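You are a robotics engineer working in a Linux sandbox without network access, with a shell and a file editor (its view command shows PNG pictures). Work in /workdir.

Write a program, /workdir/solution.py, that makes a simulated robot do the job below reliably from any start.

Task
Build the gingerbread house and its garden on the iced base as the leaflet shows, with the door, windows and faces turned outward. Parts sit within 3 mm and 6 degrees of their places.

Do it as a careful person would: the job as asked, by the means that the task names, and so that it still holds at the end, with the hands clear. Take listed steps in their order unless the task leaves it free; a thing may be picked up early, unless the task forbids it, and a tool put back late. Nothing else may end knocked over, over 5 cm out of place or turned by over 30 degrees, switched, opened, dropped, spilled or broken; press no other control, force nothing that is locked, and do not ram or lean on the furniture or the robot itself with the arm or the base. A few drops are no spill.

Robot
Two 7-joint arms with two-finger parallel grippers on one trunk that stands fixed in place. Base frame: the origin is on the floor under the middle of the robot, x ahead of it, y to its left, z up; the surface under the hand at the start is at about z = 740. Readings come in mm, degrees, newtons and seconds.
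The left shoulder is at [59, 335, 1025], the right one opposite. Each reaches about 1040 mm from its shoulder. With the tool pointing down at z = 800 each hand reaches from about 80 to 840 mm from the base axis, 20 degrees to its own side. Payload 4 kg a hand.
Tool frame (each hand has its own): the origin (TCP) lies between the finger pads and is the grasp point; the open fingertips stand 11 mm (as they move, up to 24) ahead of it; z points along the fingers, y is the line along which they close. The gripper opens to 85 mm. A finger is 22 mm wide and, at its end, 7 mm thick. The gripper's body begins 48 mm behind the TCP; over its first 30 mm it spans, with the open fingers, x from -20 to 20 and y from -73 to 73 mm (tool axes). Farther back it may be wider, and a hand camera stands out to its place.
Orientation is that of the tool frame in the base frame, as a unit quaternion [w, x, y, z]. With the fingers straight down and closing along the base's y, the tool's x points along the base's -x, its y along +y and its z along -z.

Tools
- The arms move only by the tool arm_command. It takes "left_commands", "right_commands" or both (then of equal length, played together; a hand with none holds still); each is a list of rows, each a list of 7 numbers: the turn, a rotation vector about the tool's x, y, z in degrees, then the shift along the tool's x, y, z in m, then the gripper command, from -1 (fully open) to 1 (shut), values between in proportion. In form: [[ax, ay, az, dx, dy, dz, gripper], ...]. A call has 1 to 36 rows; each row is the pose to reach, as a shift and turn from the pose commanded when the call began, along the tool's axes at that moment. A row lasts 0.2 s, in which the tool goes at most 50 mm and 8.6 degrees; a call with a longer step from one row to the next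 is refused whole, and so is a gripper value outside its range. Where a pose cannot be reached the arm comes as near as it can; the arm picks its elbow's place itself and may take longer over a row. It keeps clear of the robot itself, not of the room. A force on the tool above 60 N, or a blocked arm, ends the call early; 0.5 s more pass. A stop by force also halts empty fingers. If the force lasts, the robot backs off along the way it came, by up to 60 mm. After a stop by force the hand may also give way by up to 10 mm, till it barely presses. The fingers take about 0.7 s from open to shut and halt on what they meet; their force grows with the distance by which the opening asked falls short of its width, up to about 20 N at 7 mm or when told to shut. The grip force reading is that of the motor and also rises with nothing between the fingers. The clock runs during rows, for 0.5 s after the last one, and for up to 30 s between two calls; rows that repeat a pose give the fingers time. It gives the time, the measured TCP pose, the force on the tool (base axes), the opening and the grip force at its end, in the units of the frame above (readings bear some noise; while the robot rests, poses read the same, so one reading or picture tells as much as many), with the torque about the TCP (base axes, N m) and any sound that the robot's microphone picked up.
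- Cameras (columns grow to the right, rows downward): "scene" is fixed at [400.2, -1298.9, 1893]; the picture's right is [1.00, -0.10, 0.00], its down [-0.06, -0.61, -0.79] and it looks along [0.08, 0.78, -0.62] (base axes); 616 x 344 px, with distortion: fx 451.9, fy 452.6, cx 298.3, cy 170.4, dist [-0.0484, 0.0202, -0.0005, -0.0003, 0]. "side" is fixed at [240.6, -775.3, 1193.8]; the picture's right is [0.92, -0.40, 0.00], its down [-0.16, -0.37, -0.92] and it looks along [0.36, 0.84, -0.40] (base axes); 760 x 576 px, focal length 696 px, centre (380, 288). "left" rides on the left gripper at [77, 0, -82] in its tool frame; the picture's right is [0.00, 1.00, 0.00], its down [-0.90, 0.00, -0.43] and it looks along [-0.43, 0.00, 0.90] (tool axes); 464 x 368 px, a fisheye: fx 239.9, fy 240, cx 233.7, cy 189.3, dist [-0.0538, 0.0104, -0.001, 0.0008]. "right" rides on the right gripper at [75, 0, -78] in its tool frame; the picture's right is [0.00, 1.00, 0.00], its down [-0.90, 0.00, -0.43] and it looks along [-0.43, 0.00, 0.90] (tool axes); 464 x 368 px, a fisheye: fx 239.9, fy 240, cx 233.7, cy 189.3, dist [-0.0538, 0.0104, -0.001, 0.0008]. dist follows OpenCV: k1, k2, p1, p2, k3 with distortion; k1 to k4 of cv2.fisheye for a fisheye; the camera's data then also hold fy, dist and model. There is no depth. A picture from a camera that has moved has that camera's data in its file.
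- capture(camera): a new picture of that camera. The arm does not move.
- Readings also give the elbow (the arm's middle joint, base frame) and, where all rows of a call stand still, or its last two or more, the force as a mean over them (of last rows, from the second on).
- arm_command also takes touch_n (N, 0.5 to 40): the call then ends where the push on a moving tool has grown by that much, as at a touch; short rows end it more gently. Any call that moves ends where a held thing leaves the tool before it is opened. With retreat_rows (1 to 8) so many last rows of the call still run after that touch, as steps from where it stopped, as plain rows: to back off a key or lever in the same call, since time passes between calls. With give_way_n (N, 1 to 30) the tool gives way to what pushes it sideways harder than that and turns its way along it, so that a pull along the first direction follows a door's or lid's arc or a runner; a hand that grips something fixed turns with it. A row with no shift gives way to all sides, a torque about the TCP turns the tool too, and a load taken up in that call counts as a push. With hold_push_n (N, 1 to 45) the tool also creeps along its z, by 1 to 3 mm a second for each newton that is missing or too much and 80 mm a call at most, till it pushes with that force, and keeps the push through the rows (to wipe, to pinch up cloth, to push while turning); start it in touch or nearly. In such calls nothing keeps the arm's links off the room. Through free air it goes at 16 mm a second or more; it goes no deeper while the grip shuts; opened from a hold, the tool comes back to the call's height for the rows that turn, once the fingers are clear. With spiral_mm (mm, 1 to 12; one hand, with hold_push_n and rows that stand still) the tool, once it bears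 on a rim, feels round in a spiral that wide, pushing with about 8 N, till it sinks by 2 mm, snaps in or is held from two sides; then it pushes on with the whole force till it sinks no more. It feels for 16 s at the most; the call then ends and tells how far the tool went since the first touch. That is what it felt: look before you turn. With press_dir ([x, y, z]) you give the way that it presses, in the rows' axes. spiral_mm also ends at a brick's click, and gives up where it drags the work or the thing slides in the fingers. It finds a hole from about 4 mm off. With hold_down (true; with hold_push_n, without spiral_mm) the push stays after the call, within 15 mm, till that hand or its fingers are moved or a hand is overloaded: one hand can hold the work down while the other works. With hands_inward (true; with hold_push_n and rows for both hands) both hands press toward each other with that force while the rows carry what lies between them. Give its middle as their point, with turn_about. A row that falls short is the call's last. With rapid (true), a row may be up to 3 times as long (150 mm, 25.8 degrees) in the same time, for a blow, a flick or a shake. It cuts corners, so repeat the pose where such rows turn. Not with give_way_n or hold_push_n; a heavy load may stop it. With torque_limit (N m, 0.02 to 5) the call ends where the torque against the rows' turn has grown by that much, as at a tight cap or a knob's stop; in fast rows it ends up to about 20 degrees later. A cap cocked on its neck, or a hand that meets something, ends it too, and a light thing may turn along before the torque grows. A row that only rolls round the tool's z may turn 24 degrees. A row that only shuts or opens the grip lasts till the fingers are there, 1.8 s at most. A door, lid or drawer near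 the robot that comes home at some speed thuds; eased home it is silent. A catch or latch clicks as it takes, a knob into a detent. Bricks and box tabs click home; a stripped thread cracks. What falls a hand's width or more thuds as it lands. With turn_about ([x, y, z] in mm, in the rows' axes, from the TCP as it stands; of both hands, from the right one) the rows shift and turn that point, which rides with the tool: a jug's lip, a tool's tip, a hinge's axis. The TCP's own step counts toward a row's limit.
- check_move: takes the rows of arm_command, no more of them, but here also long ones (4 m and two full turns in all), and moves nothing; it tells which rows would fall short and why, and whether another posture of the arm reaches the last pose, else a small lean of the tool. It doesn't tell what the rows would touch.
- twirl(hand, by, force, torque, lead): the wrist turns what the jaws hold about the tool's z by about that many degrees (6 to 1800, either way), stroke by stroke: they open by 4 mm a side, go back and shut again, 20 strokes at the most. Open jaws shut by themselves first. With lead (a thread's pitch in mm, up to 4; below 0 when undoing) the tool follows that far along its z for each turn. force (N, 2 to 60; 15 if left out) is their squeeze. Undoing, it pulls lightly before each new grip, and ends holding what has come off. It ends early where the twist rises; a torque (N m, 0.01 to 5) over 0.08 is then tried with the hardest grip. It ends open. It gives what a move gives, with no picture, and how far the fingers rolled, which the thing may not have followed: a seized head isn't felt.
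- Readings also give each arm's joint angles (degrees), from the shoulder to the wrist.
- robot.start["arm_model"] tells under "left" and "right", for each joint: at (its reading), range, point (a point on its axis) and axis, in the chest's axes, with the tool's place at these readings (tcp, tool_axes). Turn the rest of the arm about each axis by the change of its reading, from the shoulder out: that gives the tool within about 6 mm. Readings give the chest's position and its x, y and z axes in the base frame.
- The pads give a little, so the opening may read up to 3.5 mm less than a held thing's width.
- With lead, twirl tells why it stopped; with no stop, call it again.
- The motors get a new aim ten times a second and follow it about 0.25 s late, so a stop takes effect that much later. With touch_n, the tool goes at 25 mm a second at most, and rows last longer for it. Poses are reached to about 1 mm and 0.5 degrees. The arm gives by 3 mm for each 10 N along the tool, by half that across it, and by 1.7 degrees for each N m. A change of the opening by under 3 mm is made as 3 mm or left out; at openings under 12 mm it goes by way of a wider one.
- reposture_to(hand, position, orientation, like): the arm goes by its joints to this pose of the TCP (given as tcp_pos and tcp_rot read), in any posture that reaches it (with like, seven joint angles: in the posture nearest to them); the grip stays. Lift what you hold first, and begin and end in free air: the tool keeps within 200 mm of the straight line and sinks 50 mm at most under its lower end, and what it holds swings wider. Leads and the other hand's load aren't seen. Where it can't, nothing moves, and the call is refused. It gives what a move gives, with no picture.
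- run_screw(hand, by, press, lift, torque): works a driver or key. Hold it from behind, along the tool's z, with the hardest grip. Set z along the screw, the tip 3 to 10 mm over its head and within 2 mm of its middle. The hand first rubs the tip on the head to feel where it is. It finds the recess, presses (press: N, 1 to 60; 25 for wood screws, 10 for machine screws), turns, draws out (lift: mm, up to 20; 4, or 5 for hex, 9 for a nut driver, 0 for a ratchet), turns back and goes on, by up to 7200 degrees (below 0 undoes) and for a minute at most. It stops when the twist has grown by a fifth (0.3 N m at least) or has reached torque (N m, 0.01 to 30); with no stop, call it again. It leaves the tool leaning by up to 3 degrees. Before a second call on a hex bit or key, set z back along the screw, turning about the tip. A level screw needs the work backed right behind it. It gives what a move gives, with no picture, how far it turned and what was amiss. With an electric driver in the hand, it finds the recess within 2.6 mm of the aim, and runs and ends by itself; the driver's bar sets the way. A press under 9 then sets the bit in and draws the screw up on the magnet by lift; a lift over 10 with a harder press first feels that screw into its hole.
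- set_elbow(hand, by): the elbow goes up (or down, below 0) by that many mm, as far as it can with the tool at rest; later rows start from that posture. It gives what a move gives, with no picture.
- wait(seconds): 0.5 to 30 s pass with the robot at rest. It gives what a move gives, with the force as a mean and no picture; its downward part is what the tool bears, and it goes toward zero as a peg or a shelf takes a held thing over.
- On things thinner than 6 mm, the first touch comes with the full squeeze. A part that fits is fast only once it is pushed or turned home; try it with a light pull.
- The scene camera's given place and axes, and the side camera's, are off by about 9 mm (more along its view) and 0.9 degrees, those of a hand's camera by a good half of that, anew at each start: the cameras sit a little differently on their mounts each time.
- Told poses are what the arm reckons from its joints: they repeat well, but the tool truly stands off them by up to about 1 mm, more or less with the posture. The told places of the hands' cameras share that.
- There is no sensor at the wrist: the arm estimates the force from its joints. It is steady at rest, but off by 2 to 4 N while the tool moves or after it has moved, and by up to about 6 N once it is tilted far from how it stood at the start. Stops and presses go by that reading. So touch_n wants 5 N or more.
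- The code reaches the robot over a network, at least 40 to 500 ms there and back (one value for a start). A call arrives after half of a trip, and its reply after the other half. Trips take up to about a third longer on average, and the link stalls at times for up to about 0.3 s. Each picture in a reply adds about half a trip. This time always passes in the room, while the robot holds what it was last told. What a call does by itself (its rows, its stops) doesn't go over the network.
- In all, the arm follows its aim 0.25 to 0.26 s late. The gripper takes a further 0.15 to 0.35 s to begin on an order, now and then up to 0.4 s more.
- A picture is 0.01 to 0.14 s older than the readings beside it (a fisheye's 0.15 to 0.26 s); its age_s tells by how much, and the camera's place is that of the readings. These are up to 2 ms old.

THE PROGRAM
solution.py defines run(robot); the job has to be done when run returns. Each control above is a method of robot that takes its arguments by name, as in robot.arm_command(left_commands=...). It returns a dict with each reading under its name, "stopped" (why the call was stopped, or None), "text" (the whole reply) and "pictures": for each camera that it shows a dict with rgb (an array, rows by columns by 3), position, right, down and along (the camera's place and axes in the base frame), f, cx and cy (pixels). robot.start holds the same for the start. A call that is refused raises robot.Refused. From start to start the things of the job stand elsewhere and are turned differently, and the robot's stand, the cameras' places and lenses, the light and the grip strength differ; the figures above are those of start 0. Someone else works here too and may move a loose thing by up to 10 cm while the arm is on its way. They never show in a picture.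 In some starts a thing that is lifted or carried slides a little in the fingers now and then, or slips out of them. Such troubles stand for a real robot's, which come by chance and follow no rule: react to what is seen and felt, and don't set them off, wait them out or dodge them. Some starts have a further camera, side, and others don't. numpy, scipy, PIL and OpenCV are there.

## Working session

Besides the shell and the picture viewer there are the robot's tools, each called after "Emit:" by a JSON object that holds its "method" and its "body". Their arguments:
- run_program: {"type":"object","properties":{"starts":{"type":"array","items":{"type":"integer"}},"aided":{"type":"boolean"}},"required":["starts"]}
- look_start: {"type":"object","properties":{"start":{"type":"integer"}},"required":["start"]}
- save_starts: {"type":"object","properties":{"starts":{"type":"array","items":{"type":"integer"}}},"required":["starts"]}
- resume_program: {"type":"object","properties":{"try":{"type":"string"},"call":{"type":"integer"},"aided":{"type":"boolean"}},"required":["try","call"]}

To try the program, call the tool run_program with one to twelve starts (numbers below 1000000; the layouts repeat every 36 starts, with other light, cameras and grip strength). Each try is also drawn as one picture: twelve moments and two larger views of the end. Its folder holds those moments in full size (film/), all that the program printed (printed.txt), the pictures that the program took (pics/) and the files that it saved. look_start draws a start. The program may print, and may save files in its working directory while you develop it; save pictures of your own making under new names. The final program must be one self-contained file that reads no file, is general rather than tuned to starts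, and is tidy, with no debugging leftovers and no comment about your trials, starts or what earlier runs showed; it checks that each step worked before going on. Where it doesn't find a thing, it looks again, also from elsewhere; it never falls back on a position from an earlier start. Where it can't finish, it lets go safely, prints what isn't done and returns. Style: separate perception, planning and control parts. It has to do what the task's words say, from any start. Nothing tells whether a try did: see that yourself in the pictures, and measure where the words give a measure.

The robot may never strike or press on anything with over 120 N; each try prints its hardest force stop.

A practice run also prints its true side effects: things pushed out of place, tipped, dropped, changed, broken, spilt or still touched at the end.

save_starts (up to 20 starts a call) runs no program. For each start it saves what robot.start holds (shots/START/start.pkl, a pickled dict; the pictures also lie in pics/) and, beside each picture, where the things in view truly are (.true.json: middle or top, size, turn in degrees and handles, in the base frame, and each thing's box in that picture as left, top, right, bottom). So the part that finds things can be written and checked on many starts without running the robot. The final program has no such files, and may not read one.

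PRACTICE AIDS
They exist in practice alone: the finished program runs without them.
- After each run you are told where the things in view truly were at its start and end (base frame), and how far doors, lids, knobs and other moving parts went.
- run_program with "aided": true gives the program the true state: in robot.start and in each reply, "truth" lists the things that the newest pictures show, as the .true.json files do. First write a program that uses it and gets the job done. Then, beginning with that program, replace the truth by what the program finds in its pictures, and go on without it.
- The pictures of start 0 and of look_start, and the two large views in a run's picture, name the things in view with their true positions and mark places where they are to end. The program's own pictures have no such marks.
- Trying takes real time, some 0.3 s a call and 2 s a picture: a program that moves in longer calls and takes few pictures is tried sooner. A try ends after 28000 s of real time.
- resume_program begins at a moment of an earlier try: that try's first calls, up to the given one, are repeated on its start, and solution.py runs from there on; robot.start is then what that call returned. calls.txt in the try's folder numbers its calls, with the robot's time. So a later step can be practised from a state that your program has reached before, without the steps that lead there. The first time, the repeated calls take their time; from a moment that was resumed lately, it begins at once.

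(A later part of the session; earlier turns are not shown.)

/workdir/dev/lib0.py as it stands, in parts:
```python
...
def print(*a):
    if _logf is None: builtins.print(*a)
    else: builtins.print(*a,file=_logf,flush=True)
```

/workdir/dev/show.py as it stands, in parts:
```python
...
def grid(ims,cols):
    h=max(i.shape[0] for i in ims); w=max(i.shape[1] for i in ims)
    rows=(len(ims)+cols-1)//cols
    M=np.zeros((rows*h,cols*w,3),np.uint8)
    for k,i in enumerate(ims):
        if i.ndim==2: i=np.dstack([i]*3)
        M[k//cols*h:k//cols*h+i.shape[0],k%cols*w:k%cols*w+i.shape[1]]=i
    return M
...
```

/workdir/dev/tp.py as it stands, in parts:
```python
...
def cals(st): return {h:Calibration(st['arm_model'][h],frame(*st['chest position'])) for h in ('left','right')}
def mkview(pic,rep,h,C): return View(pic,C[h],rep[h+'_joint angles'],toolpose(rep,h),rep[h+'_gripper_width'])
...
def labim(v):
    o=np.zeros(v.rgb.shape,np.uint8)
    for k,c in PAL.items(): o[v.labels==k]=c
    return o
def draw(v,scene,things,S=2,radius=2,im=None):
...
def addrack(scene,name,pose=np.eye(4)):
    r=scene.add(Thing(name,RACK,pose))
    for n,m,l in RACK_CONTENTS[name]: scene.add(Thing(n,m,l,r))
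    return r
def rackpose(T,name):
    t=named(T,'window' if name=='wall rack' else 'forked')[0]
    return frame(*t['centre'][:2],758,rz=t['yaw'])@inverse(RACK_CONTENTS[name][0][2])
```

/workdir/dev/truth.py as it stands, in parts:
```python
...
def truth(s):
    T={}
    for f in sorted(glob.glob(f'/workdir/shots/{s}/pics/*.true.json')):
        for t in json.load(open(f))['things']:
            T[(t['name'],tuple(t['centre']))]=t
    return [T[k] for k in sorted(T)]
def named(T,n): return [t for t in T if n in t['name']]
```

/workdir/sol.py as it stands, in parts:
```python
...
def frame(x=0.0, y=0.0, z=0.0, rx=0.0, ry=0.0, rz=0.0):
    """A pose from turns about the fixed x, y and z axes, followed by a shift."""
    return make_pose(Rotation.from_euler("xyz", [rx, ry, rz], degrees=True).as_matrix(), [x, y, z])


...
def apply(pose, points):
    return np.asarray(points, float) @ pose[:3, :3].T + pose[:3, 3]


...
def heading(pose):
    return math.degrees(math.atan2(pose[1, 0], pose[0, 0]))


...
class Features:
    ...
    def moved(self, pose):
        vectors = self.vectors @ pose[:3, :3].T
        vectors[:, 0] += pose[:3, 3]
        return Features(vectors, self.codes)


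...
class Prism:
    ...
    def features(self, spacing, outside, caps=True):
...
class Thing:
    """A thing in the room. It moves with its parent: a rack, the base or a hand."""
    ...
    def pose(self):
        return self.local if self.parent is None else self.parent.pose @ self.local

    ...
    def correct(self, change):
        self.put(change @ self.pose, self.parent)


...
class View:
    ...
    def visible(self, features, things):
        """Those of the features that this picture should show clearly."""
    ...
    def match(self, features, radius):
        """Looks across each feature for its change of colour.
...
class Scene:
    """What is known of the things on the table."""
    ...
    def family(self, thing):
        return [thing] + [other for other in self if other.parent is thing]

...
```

View /workdir/v/a.png

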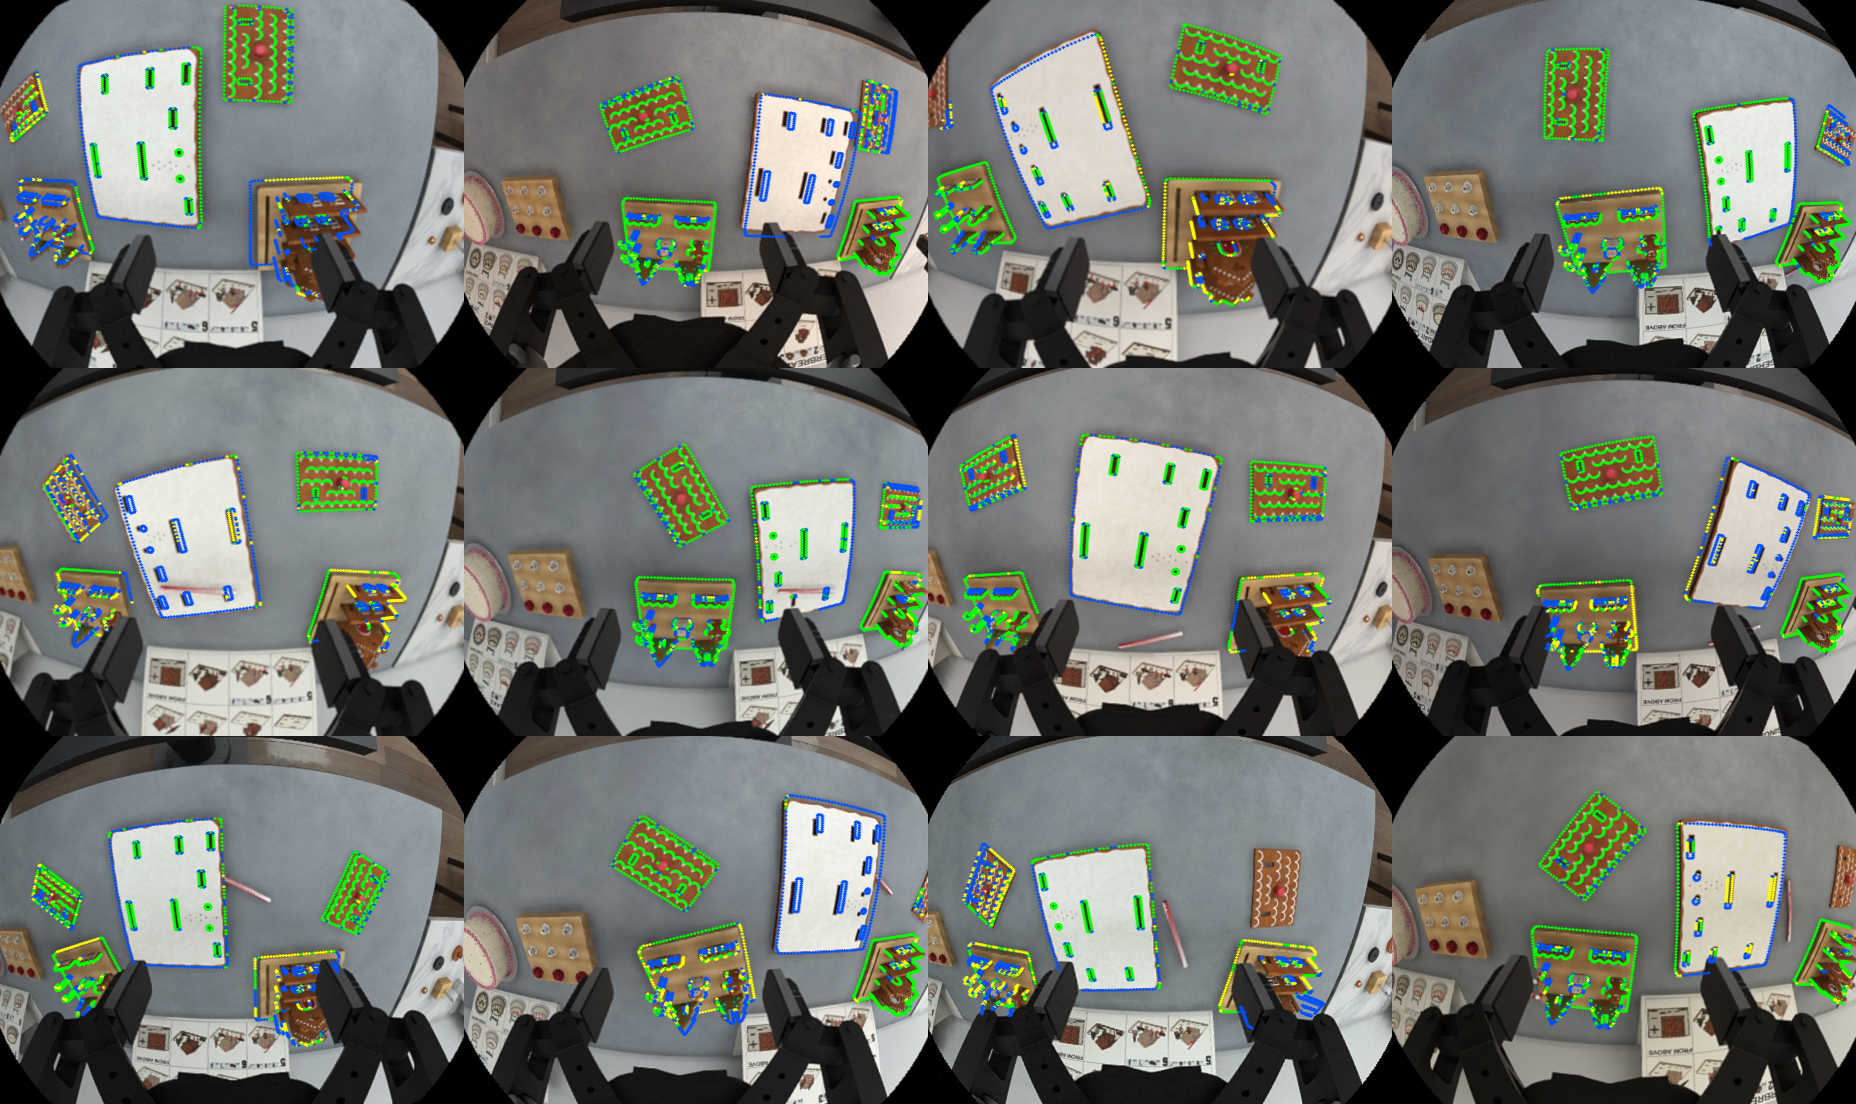

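```bash
cd /workdir && cat > dev/t2.py <<'E'
from dev.tp import *
st=pickle.load(open('shots/3/start.pkl','rb')); C=cals(st)
V=[mkview(st['pictures'][h],st,h,C) for h in ('left','right')]
pic,rep=pickle.load(open('runs/012_start3/stick.pkl','rb'))
h=min(C,key=lambda h:norm(np.array(rep[h+'_tcp_pos'])-pic['position']))
v=mkview(pic,rep,h,C)
pic,rep=pickle.load(open('runs/013_start3/knob1.pkl','rb'))
w=mkview(pic,rep,'right',C)
sv('a',grid([up(v.rgb.astype(np.uint8),2),cv2.resize(labim(v),None,fx=2,fy=2,interpolation=0),up(w.rgb.astype(np.uint8),2),cv2.resize(labim(w),None,fx=2,fy=2,interpolation=0)],2))
E
rm -f v/a.png; python -m dev.t2; grep -h "err" runs/011_start3/log.txt | head -30
```

```text
right travel [ 480. -250. 1080.] err [-0.1 -0.5  0.6] 0.16 None t 1.9 tw -124 sw 29 d 564 [-27  26 -59  80  22  87 119] F [-1.5, -1.5, 2.8] w 85.2
left travel [599. 374. 875.] err [ 0.2 -0.2  0.1] 0.17 None t 5.3 tw 76 sw 5 d 565 [-8 40 -6 81  4 59 90] F [-0.4, -0.3, -2.0] w 18.0
left go [609. 374. 855.] err [-0.2 -0.1 -0.2] 0.25 None t 6.3 tw 76 sw 5 d 568 [-8 43 -6 80  5 58 89] F [-0.5, -2.4, -1.4] w 18.0
left go [609. 374. 815.] err [0.5 0.4 0. ] 0.45 None t 8.0 tw 74 sw 5 d 562 [-8 46 -6 81  5 53 88] F [-2.0, -0.2, 0.6] w 18.0
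left go [609. 374. 840.] err [-0.9  0.  -0.3] 0.53 None t 11.3 tw 74 sw 5 d 563 [-8 44 -6 81  5 55 88] F [-1.6, -0.9, -1.7] w 6.8
left go [584. 374. 905.] err [0.3 0.  0.4] 0.25 None t 12.6 tw 76 sw 4 d 560 [-8 36 -6 82  4 62 90] F [-1.8, -1.0, -2.2] w 6.8
left travel [ 500.   30. 1020.] err [0.3 1.  1.1] 0.43 None t 16.0 tw -47 sw -6 d 617 [ 40  32  11  68  -6  81 -29] F [-0.4, -2.2, -2.1] w 6.8
right travel [ 500.   -42.6 1033.3] err [ 0.1 -0.1  0.8] 0.39 None t 25.5 tw 64 sw 15 d 473 [-15  32 -26 101 -58  59 -60] F [-1.5, -4.9, 1.8] w 85.2
left travel [ 500.   30. 1020.] err [-0.6  0.2  0. ] 0.26 None t 32.6 tw 133 sw 20 d 617 [ 18  35 -30  67  17  82 134] F [-0.7, -1.4, -2.1] w 6.8
right go [ 500.1 -102.7 1054.1] err [-0.5  0.3 -0.3] 0.11 None t 34.1 tw 65 sw 13 d 480 [-21  29 -24  99 -54  67 -60] F [-0.9, -3.5, -1.7] w 85.2
left travel [584. 374. 905.] err [0.4 1.4 0.8] 0.11 None t 37.6 tw 76 sw 4 d 560 [-8 36 -5 82  3 62 90] F [-1.0, -1.5, -1.1] w 6.8
left go [609. 374. 833.] err [-0.5 -0.3  0.8] 0.17 None t 38.8 tw 74 sw 3 d 563 [-6 44 -3 81  2 55 91] F [-0.7, -1.0, -1.5] w 6.8
left go [609. 374. 833.] err [-0.2 -0.6 -0.6] 0.17 None t 39.9 tw 74 sw 3 d 563 [-6 45 -3 81  2 54 91] F [-1.8, -1.6, -1.3] w 6.8
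left go [609.  374.  814.5] err [0.5 0.4 0.9] 0.17 None t 41.5 tw 74 sw 3 d 561 [-6 46 -3 82  3 52 91] F [-1.5, -0.9, -0.5] w 6.8
left go [609.5 374.4 813.9] err [0.5 0.  1. ] 0.13 None t 42.5 tw 74 sw 3 d 561 [-6 46 -3 82  3 52 91] F [-1.8, -1.2, 1.9] w 6.8
left go [610.  374.4 813.4] err [ 0.  -0.1  0.1] 0.42 None t 43.6 tw 75 sw 3 d 562 [-7 46 -3 81  2 52 91] F [-1.3, -1.2, 1.8] w 6.8
left go [610.  374.3 812. ] err [-0.7 -0.1 -0.7] 0.13 None t 44.6 tw 74 sw 3 d 559 [-6 46 -3 82  3 52 91] F [-0.9, -1.7, 1.1] w 6.8
left go [609.3 374.2 809.8] err [0.1 0.1 0.6] 0.13 None t 45.7 tw 74 sw 3 d 559 [-6 46 -3 82  3 52 91] F [-1.0, -1.7, 1.4] w 6.8
left go [609.4 374.3 808.9] err [ 0.1  0.  -0.1] 0.13 None t 46.7 tw 74 sw 3 d 559 [-6 47 -3 82  3 51 91] F [-1.0, -1.4, 1.9] w 6.8
left go [609.5 374.3 807.3] err [0.1 0.  0. ] 0.6 None t 47.8 tw 74 sw 3 d 560 [-7 47 -3 82  2 52 91] F [-0.6, -1.7, 2.2] w 7.2
left go [609. 374. 860.] err [0.1 0.  0.4] 0.37 None t 50.5 tw 75 sw 3 d 571 [-6 43 -3 79  3 58 91] F [0.1, -2.0, -1.0] w 18.0
left go [584. 374. 905.] err [-0.1  0.  -0.4] 0.26 None t 51.7 tw 76 sw 3 d 560 [-7 37 -4 82  2 62 91] F [0.1, -1.6, -1.4] w 18.0
left travel [695. 377. 932.] err [-0.4 -0.5 -0.3] 0.42 None t 53.2 tw 82 sw 4 d 672 [-6 51 -4 48  3 81 91] F [-1.3, -1.2, 0.0] w 18.0
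left go [705. 377. 912.] err [-0.1  0.9  0.2] 0.5 None t 54.2 tw 83 sw 4 d 677 [-6 54 -4 46  3 80 91] F [-2.1, -0.8, -0.8] w 18.0
left go [705. 377. 872.] err [ 0.5 -0.6  0.5] 0.39 None t 55.9 tw 82 sw 4 d 666 [-5 55 -4 50  3 74 91] F [-2.6, -1.1, -0.5] w 18.0
left go [705. 377. 897.] err [ 0.5  0.3 -0.2] 0.35 None t 59.2 tw 83 sw 5 d 674 [-6 54 -4 48  3 78 91] F [-2.0, -1.0, -2.3] w 6.8
left go [680. 377. 962.] err [-1.  -0.1 -0.5] 0.44 None t 60.4 tw 82 sw 5 d 667 [-6 47 -4 50  3 82 91] F [-0.6, -1.2, -1.1] w 6.8
left travel [ 500.   30. 1020.] err [-1.  -0.1 -1.9] 0.41 None t 63.9 tw -47 sw -7 d 617 [ 42  32  13  68  -7  81 -29] F [-2.3, -1.0, -1.0] w 6.8
right travel [ 500.   -42.6 1010.3] err [ 0.3 -0.7 -0.2] 0.23 None t 65.2 tw 60 sw 15 d 463 [-15  34 -25 103 -59  56 -56] F [-1.3, -4.3, -0.6] w 85.2
left travel [ 500.   30. 1020.] err [-0.1 -0.7 -0.1] 0.11 None t 72.6 tw 133 sw 19 d 617 [ 20  35 -28  67  16  82 134] F [-0.6, -0.9, -2.1] w 6.8
```

View /workdir/v/a.png

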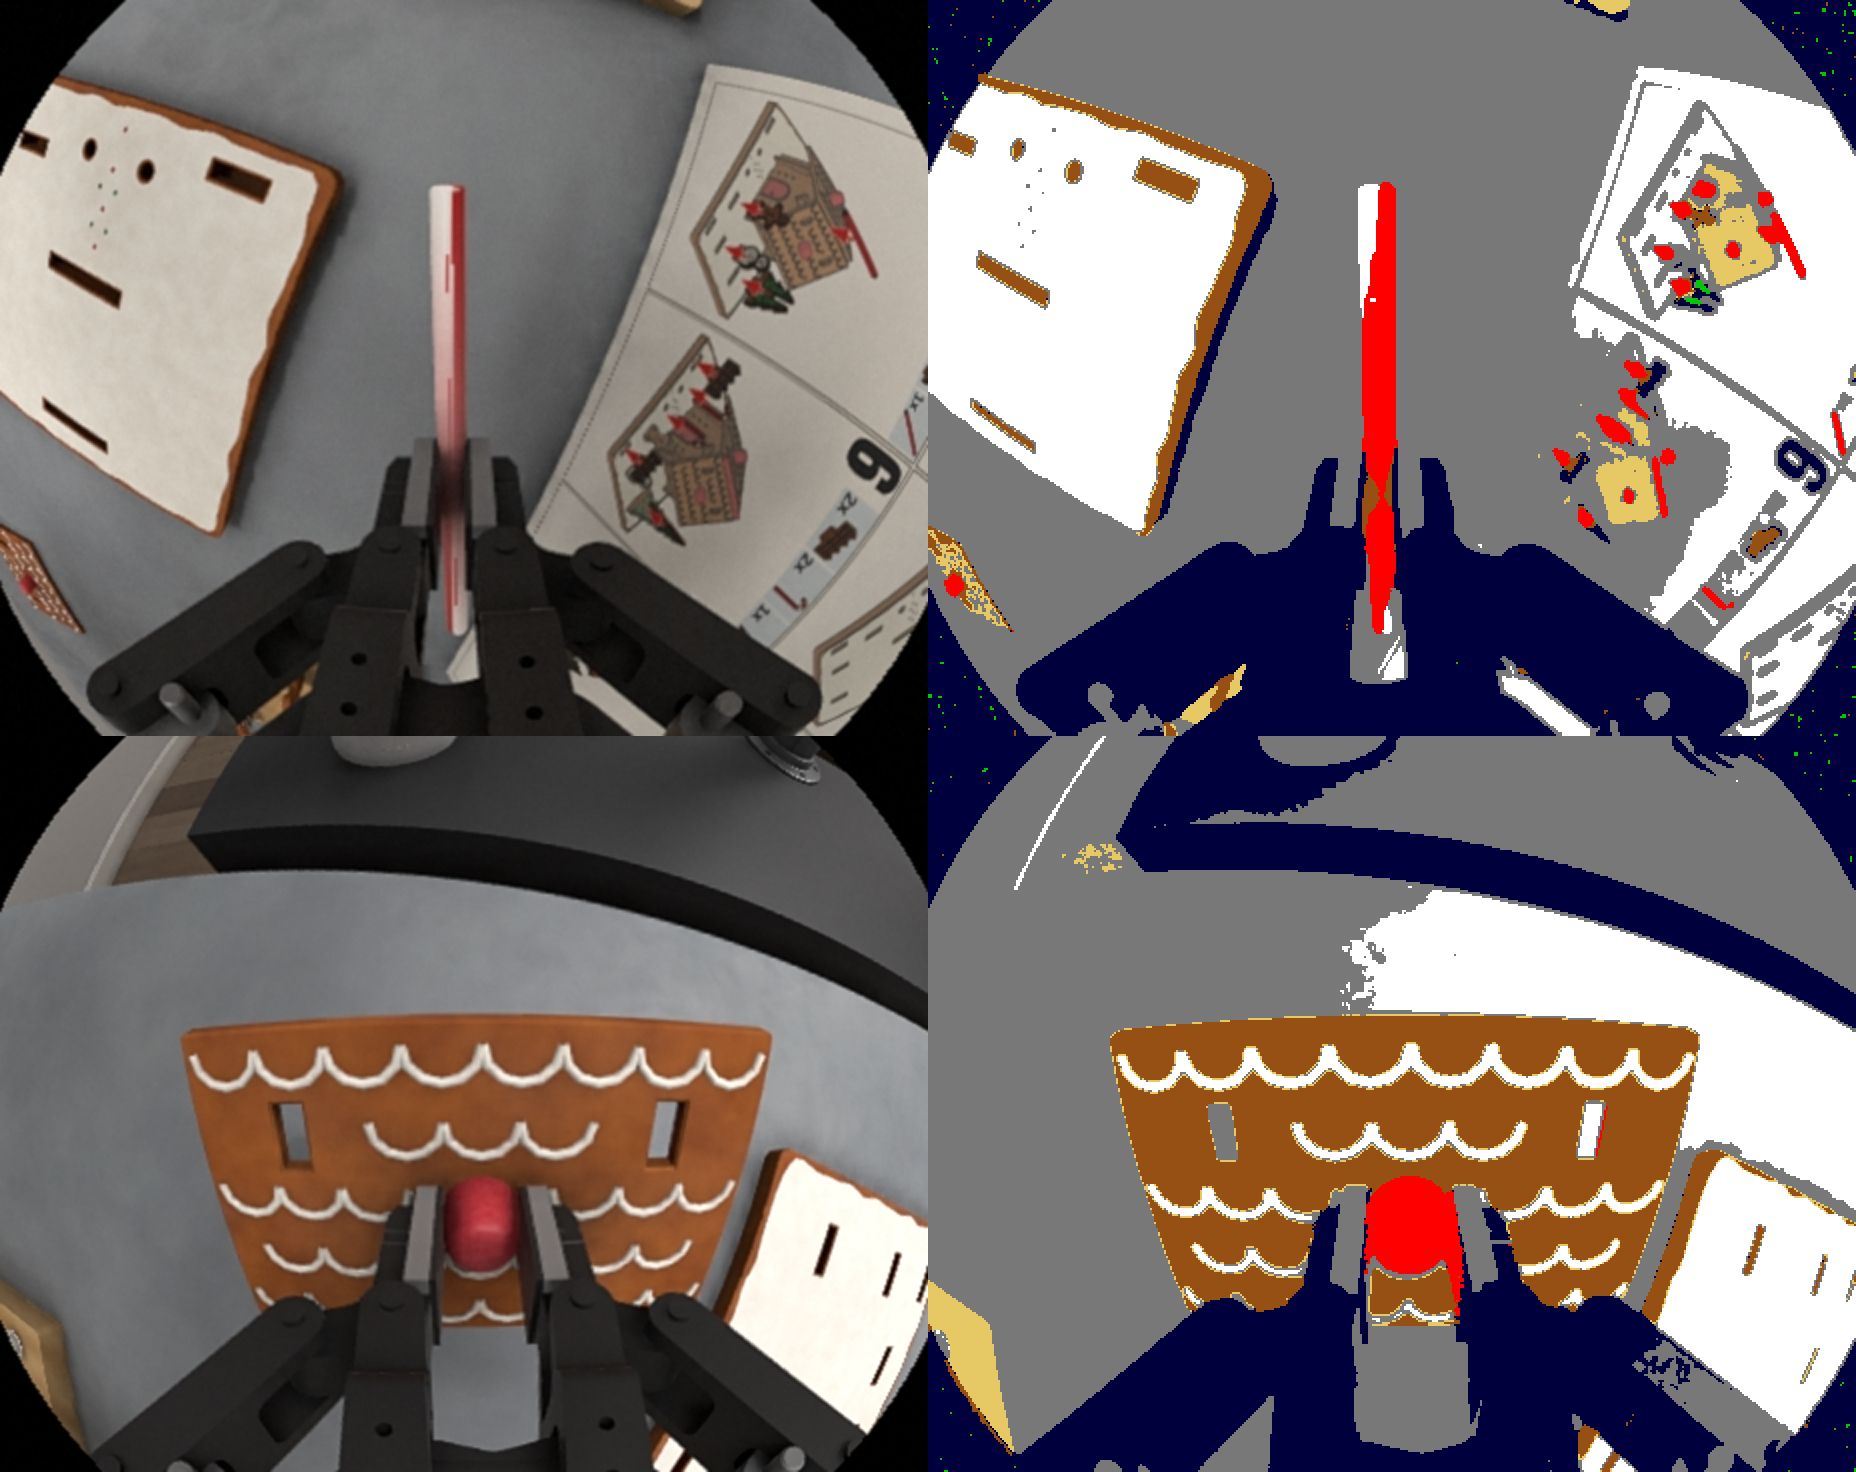

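```bash
cd /workdir && cat > dev/t3.py <<'E'
from dev.tp import *
st=pickle.load(open('shots/3/start.pkl','rb')); C=cals(st); T=truth(3)
V=[mkview(st['pictures'][h],st,h,C) for h in ('left','right')]
C['left'].values=np.r_[3.37,0.05,-5.75,0,0.42,-0.11,.09,.10,0,-.07,-.01,.04,.36]
C['right'].values=np.r_[-3.75,-1.98,0.66,0.31,0.23,-0.14,.02,.07,-.10,-.02,.04,-.06,-.18]
sc=Scene(); base=sc.add(Thing('base',BASE,frame(498.97,70.86,755.17,rz=168.83)))
for n in RACK_CONTENTS: addrack(sc,n,rackpose(T,n))
ims=[]; own=[]
def ldv(n):
    pic,rep=pickle.load(open(f'runs/011_start3/{n}.pkl','rb'))
    h=min(C,key=lambda h:norm(np.array(rep[h+'_tcp_pos'])-pic['position']))
    return mkview(pic,rep,h,C),rep,h
for k,n in dict(wall='front wall',door='door gable',fence='first fence',man='gingerbread man',snow='snowman',fork='forked tree',point='pointed tree',cane='front cane').items():
    v,rep,h=ldv(k+'_hover'); part=sc[n]; rack=part.parent; t0=time.time()
    f=sc.fit([v],rack,(8,8,.7,.15,.15,2),(12,6,3,2)); rack.correct(f.change)
    g=sc.fit([v],part,(.7,.7,.2,4,.5,1.5),(12,6,3,2))
    print(k,'rack',f.step,f.hits,f.count,rack.pose[:3,3],round(heading(rack.pose),2),'part',g.step,g.hits,g.count,'%.2fs'%(time.time()-t0))
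    part.correct(g.change)
    ims.append(draw(v,sc,sc.family(rack)))
sv('a',grid(ims[:4],2)); sv('b',grid(ims[4:],2))
E
rm -f v/a.png v/b.png; python -m dev.t3
```

```text
wall rack [-1.21  0.29 -1.28  0.17  0.08 -0.31] 305 396 [681.82 362.72 756.72] -88.31 part [ 0.23  0.02 -0.03  0.05  0.   -0.11] 69 104 0.11s
door rack [ 0.18 -0.14 -1.4  -0.16  0.11  0.17] 328 434 [681.68 362.54 755.32] -88.14 part [ 0.04 -0.19  0.01 -0.15 -0.25 -0.18] 81 109 0.11s
fence rack [ 0.94  0.89 -1.18 -0.1  -0.07  0.42] 326 373 [ 686.74 -274.28  756.82] -85.58 part [ 0.08  0.04 -0.01  0.03  0.08 -0.01] 42 53 0.11s
man rack [-0.12 -0.21 -0.51 -0.03 -0.06 -0.  ] 343 434 [ 686.52 -274.18  756.31] -85.59 part [-0.3   0.23  0.01  0.25  0.09  1.  ] 63 81 0.12s
snow rack [-0.35  0.57 -0.4  -0.01  0.01 -0.06] 398 513 [ 687.06 -273.79  755.9 ] -85.64 part [0.81 0.17 0.04 0.25 0.35 0.23] 39 49 0.12s
fork rack [ 0.69 -0.63  0.65 -0.03  0.   -0.11] 344 431 [ 686.48 -274.52  756.56] -85.76 part [-0.14  0.08  0.   -0.   -0.05  0.23] 71 76 0.12s
point rack [-0.55  0.28 -1.09  0.23  0.01  0.31] 476 638 [ 686.71 -273.95  755.47] -85.45 part [0.05 0.71 0.04 0.29 0.26 3.42] 73 87 0.13s
cane rack [ 0.18  0.48  0.29 -0.04  0.13 -0.28] 369 480 [ 687.2  -274.09  755.76] -85.73 part [ 0.17  0.35 -0.01  0.17  0.06  0.64] 36 87 0.11s
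```

View /workdir/v/a.png

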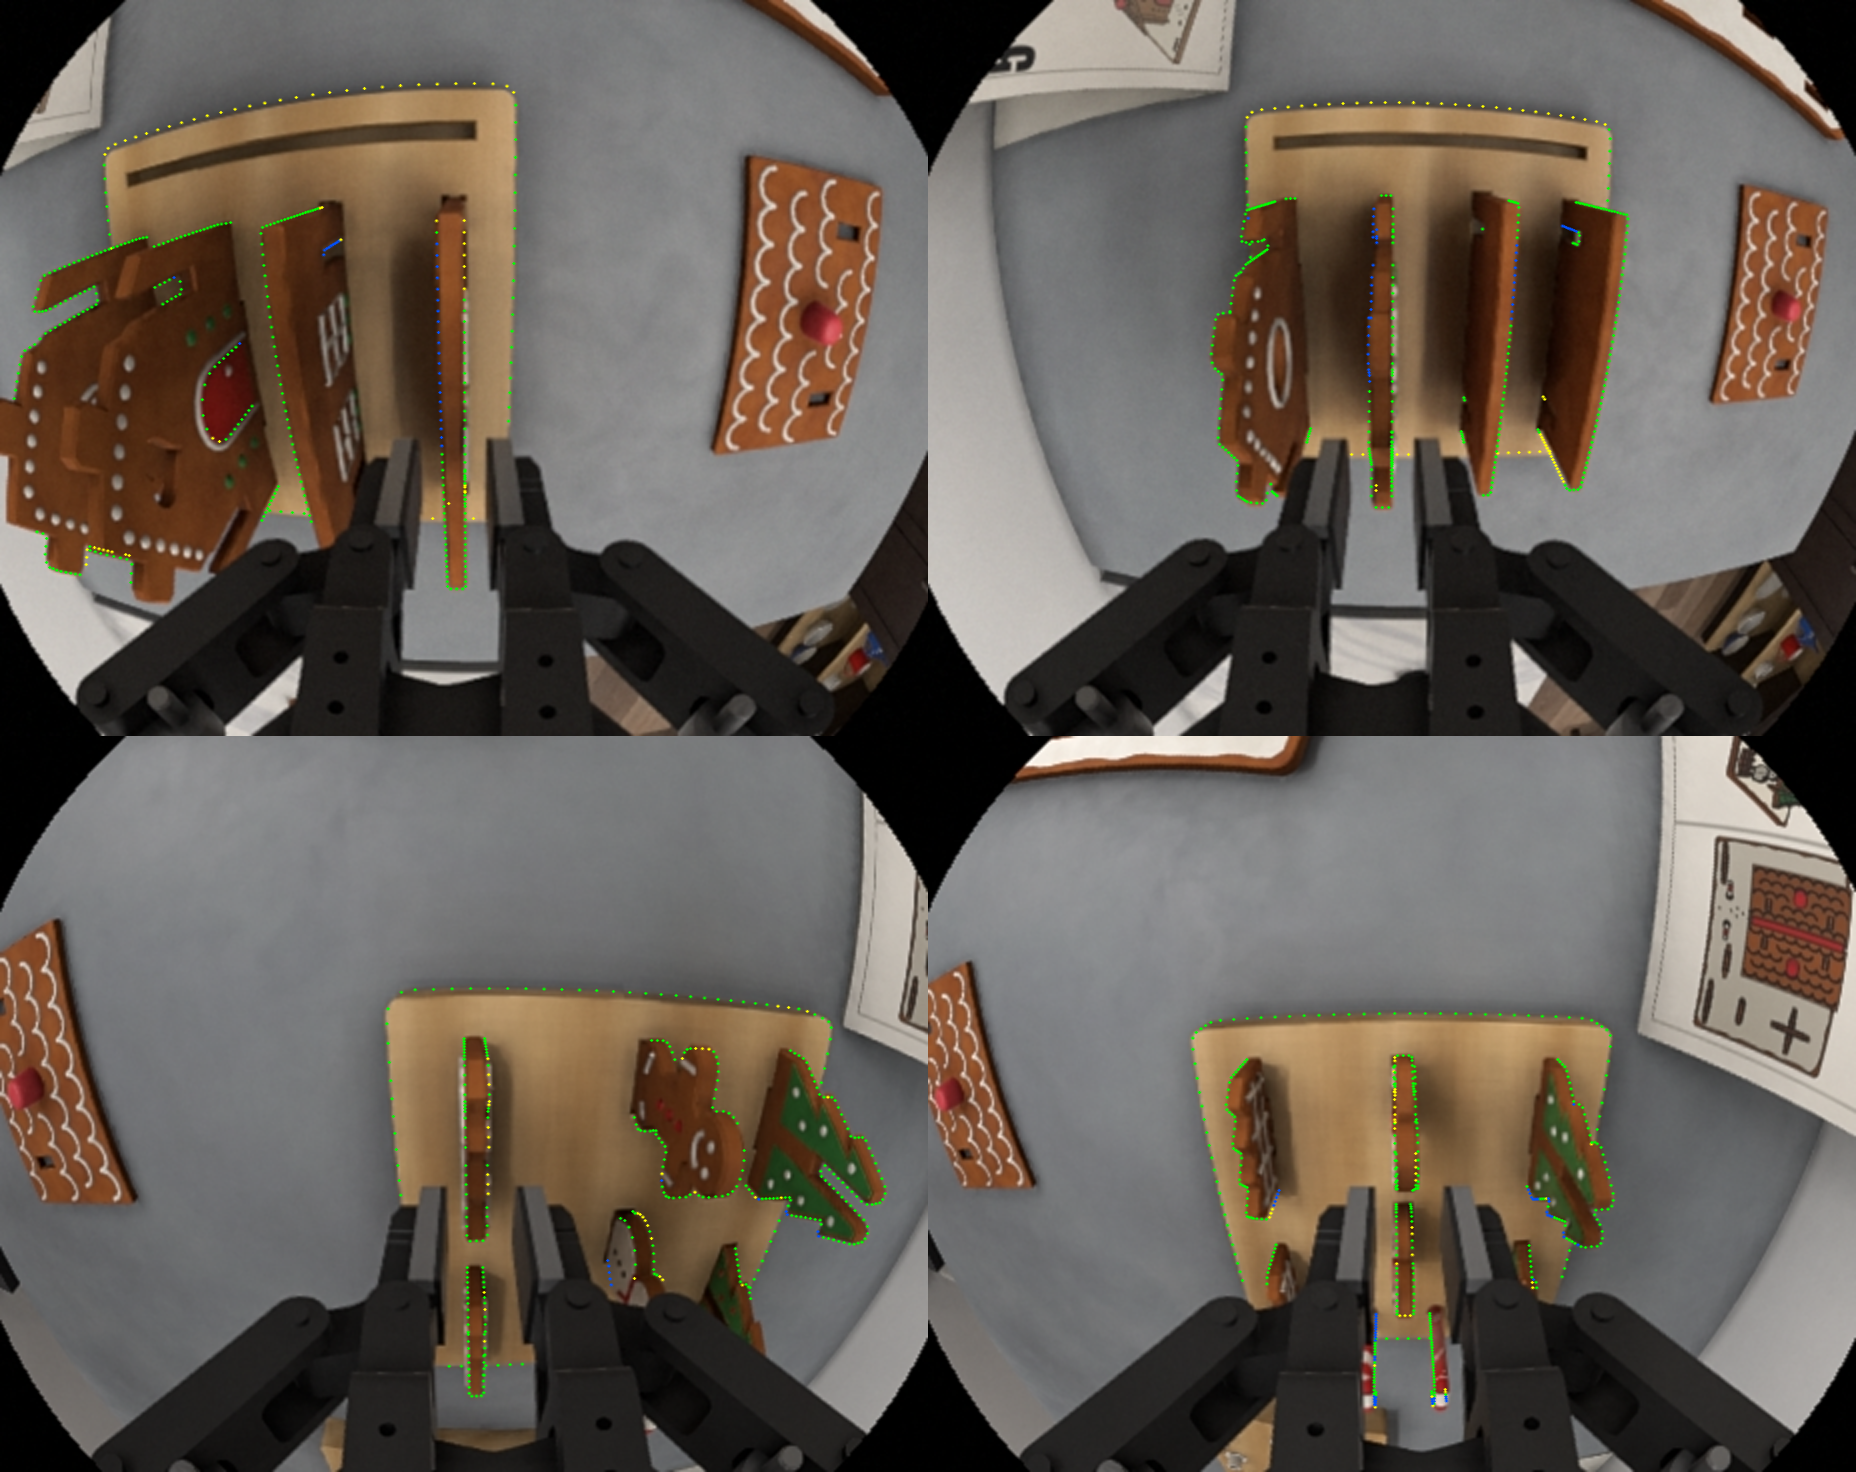

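```bash
cd /workdir && python - <<'E'
from dev.tp import *
import collections
for s in range(0,36,4):
    T=truth(s)
    for t in named(T,'rack'):
        n='wall rack' if 'wall' in t['name'] else 'garden rack'
        p=rackpose(T,n)
        print(s,t['name'],t['size'],t['yaw'],t['foot_top_z'],apply(inverse(p),t['centre']),round(heading(p)))
E
cat > dev/t4.py <<'E'
from dev.tp import *
st=pickle.load(open('shots/3/start.pkl','rb')); C=cals(st); T=truth(3)
V=[mkview(st['pictures'][h],st,h,C) for h in ('left','right')]
C['left'].values=np.r_[3.37,0.05,-5.75,0,0.42,-0.11,.09,.10,0,-.07,-.01,.04,.36]
C['right'].values=np.r_[-3.75,-1.98,0.66,0.31,0.23,-0.14,.02,.07,-.10,-.02,.04,-.06,-.18]
sc=Scene(); base=sc.add(Thing('base',BASE,frame(498.97,70.86,755.17,rz=168.83)))
for n in RACK_CONTENTS: addrack(sc,n,rackpose(T,n))
def ldv(n):
    pic,rep=pickle.load(open(f'runs/011_start3/{n}.pkl','rb'))
    h=min(C,key=lambda h:norm(np.array(rep[h+'_tcp_pos'])-pic['position']))
    return mkview(pic,rep,h,C),rep,h
for rn,ks in (('wall rack',['wall','door']),('garden rack',['fence','man','snow','fork','point','cane'])):
    rack=sc[rn]; Vs=[ldv(k+'_hover')[0] for k in ks]
    f=sc.fit(Vs,rack,(8,8,2,.15,.15,2),(12,6,3,2),members=sc.family(rack)[1:]); rack.correct(f.change); print(rn,rack.pose[:3,3],heading(rack.pose))
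    for t in sc.family(rack):
        allo=[]; side={}
        for v in Vs:
            F=v.visible(t.model.features.moved(t.pose),list(sc))
            if not len(F): continue
            ok,off,rows=v.match(F,4); mm=off/norm(rows[:,:3],axis=1); o=ok&(F.codes[:,0]==OUTLINE)
            allo+=list(mm[o])
            if t is rack:
                L=apply(inverse(rack.pose),F.vectors[:,0])
                for nm,m in (('x+',L[:,0]>99),('x-',L[:,0]<-99),('y+',L[:,1]>94),('y-',L[:,1]<-94)):
                    for zn,mz in (('top',L[:,2]>-1),('bot',L[:,2]<-17)):
                        if (m&o&mz).sum()>3: side.setdefault(nm+zn,[]).append(round(float(np.median(mm[m&o&mz])),1))
        print('  ',t.name,len(allo),np.percentile(allo,[10,50,90]),side)
E
python -m dev.t4
```

```text
0 wall cookie rack [200.0, 190.0, 18.0] -87.0 [740.0, 758.0] [-3.79 -0.69 -9.  ] -87
12 garden cookie rack [200.0, 190.0, 18.0] -83.0 [740.0, 758.0] [-0.51  0.24 -9.  ] -83
wall rack [681.96 362.35 755.97] -88.15455868275575
   wall rack 119 [-2.85 -1.49  2.08] {'x+top': [-2.8, -2.7], 'x-top': [2.2, 2.2], 'y+top': [-0.3, -0.6], 'y-top': [0.2, 0.5]}
   window gable 194 [-0.67 -0.1   0.4 ] {}
   door gable 137 [-0.38 -0.14  0.64] {}
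   rear wall 110 [-0.3   0.03  0.42] {}
   front wall 160 [-1.65 -0.04  0.49] {}
garden rack [ 686.97 -274.05  756.11] -85.54067804873166
   garden rack 465 [-1.11 -0.1   0.75] {'x+top': [0.6, 0.0, -0.3, 0.7, -0.4, -0.4], 'x-bot': [-0.5, -0.2, -2.3], 'y+top': [-0.1, -0.7, -0.3, -0.2, -0.1, -0.0], 'y-top': [0.6, 0.8, 0.1, 1.0, 0.1, 0.0], 'x-top': [0.2, -0.0]}
   forked tree 452 [-0.66  0.03  0.9 ] {}
   pointed tree 309 [-0.69  0.41  1.8 ] {}
   gingerbread man 349 [-0.82 -0.04  0.83] {}
   snowman 236 [-1.28 -0.34  1.07] {}
   first fence 297 [-0.93 -0.21  0.53] {}
   second fence 237 [-0.75 -0.12  0.58] {}
   front cane 120 [-2.02 -0.57  0.45] {}
   rear cane 188 [-1.72 -0.28  0.49] {}
```

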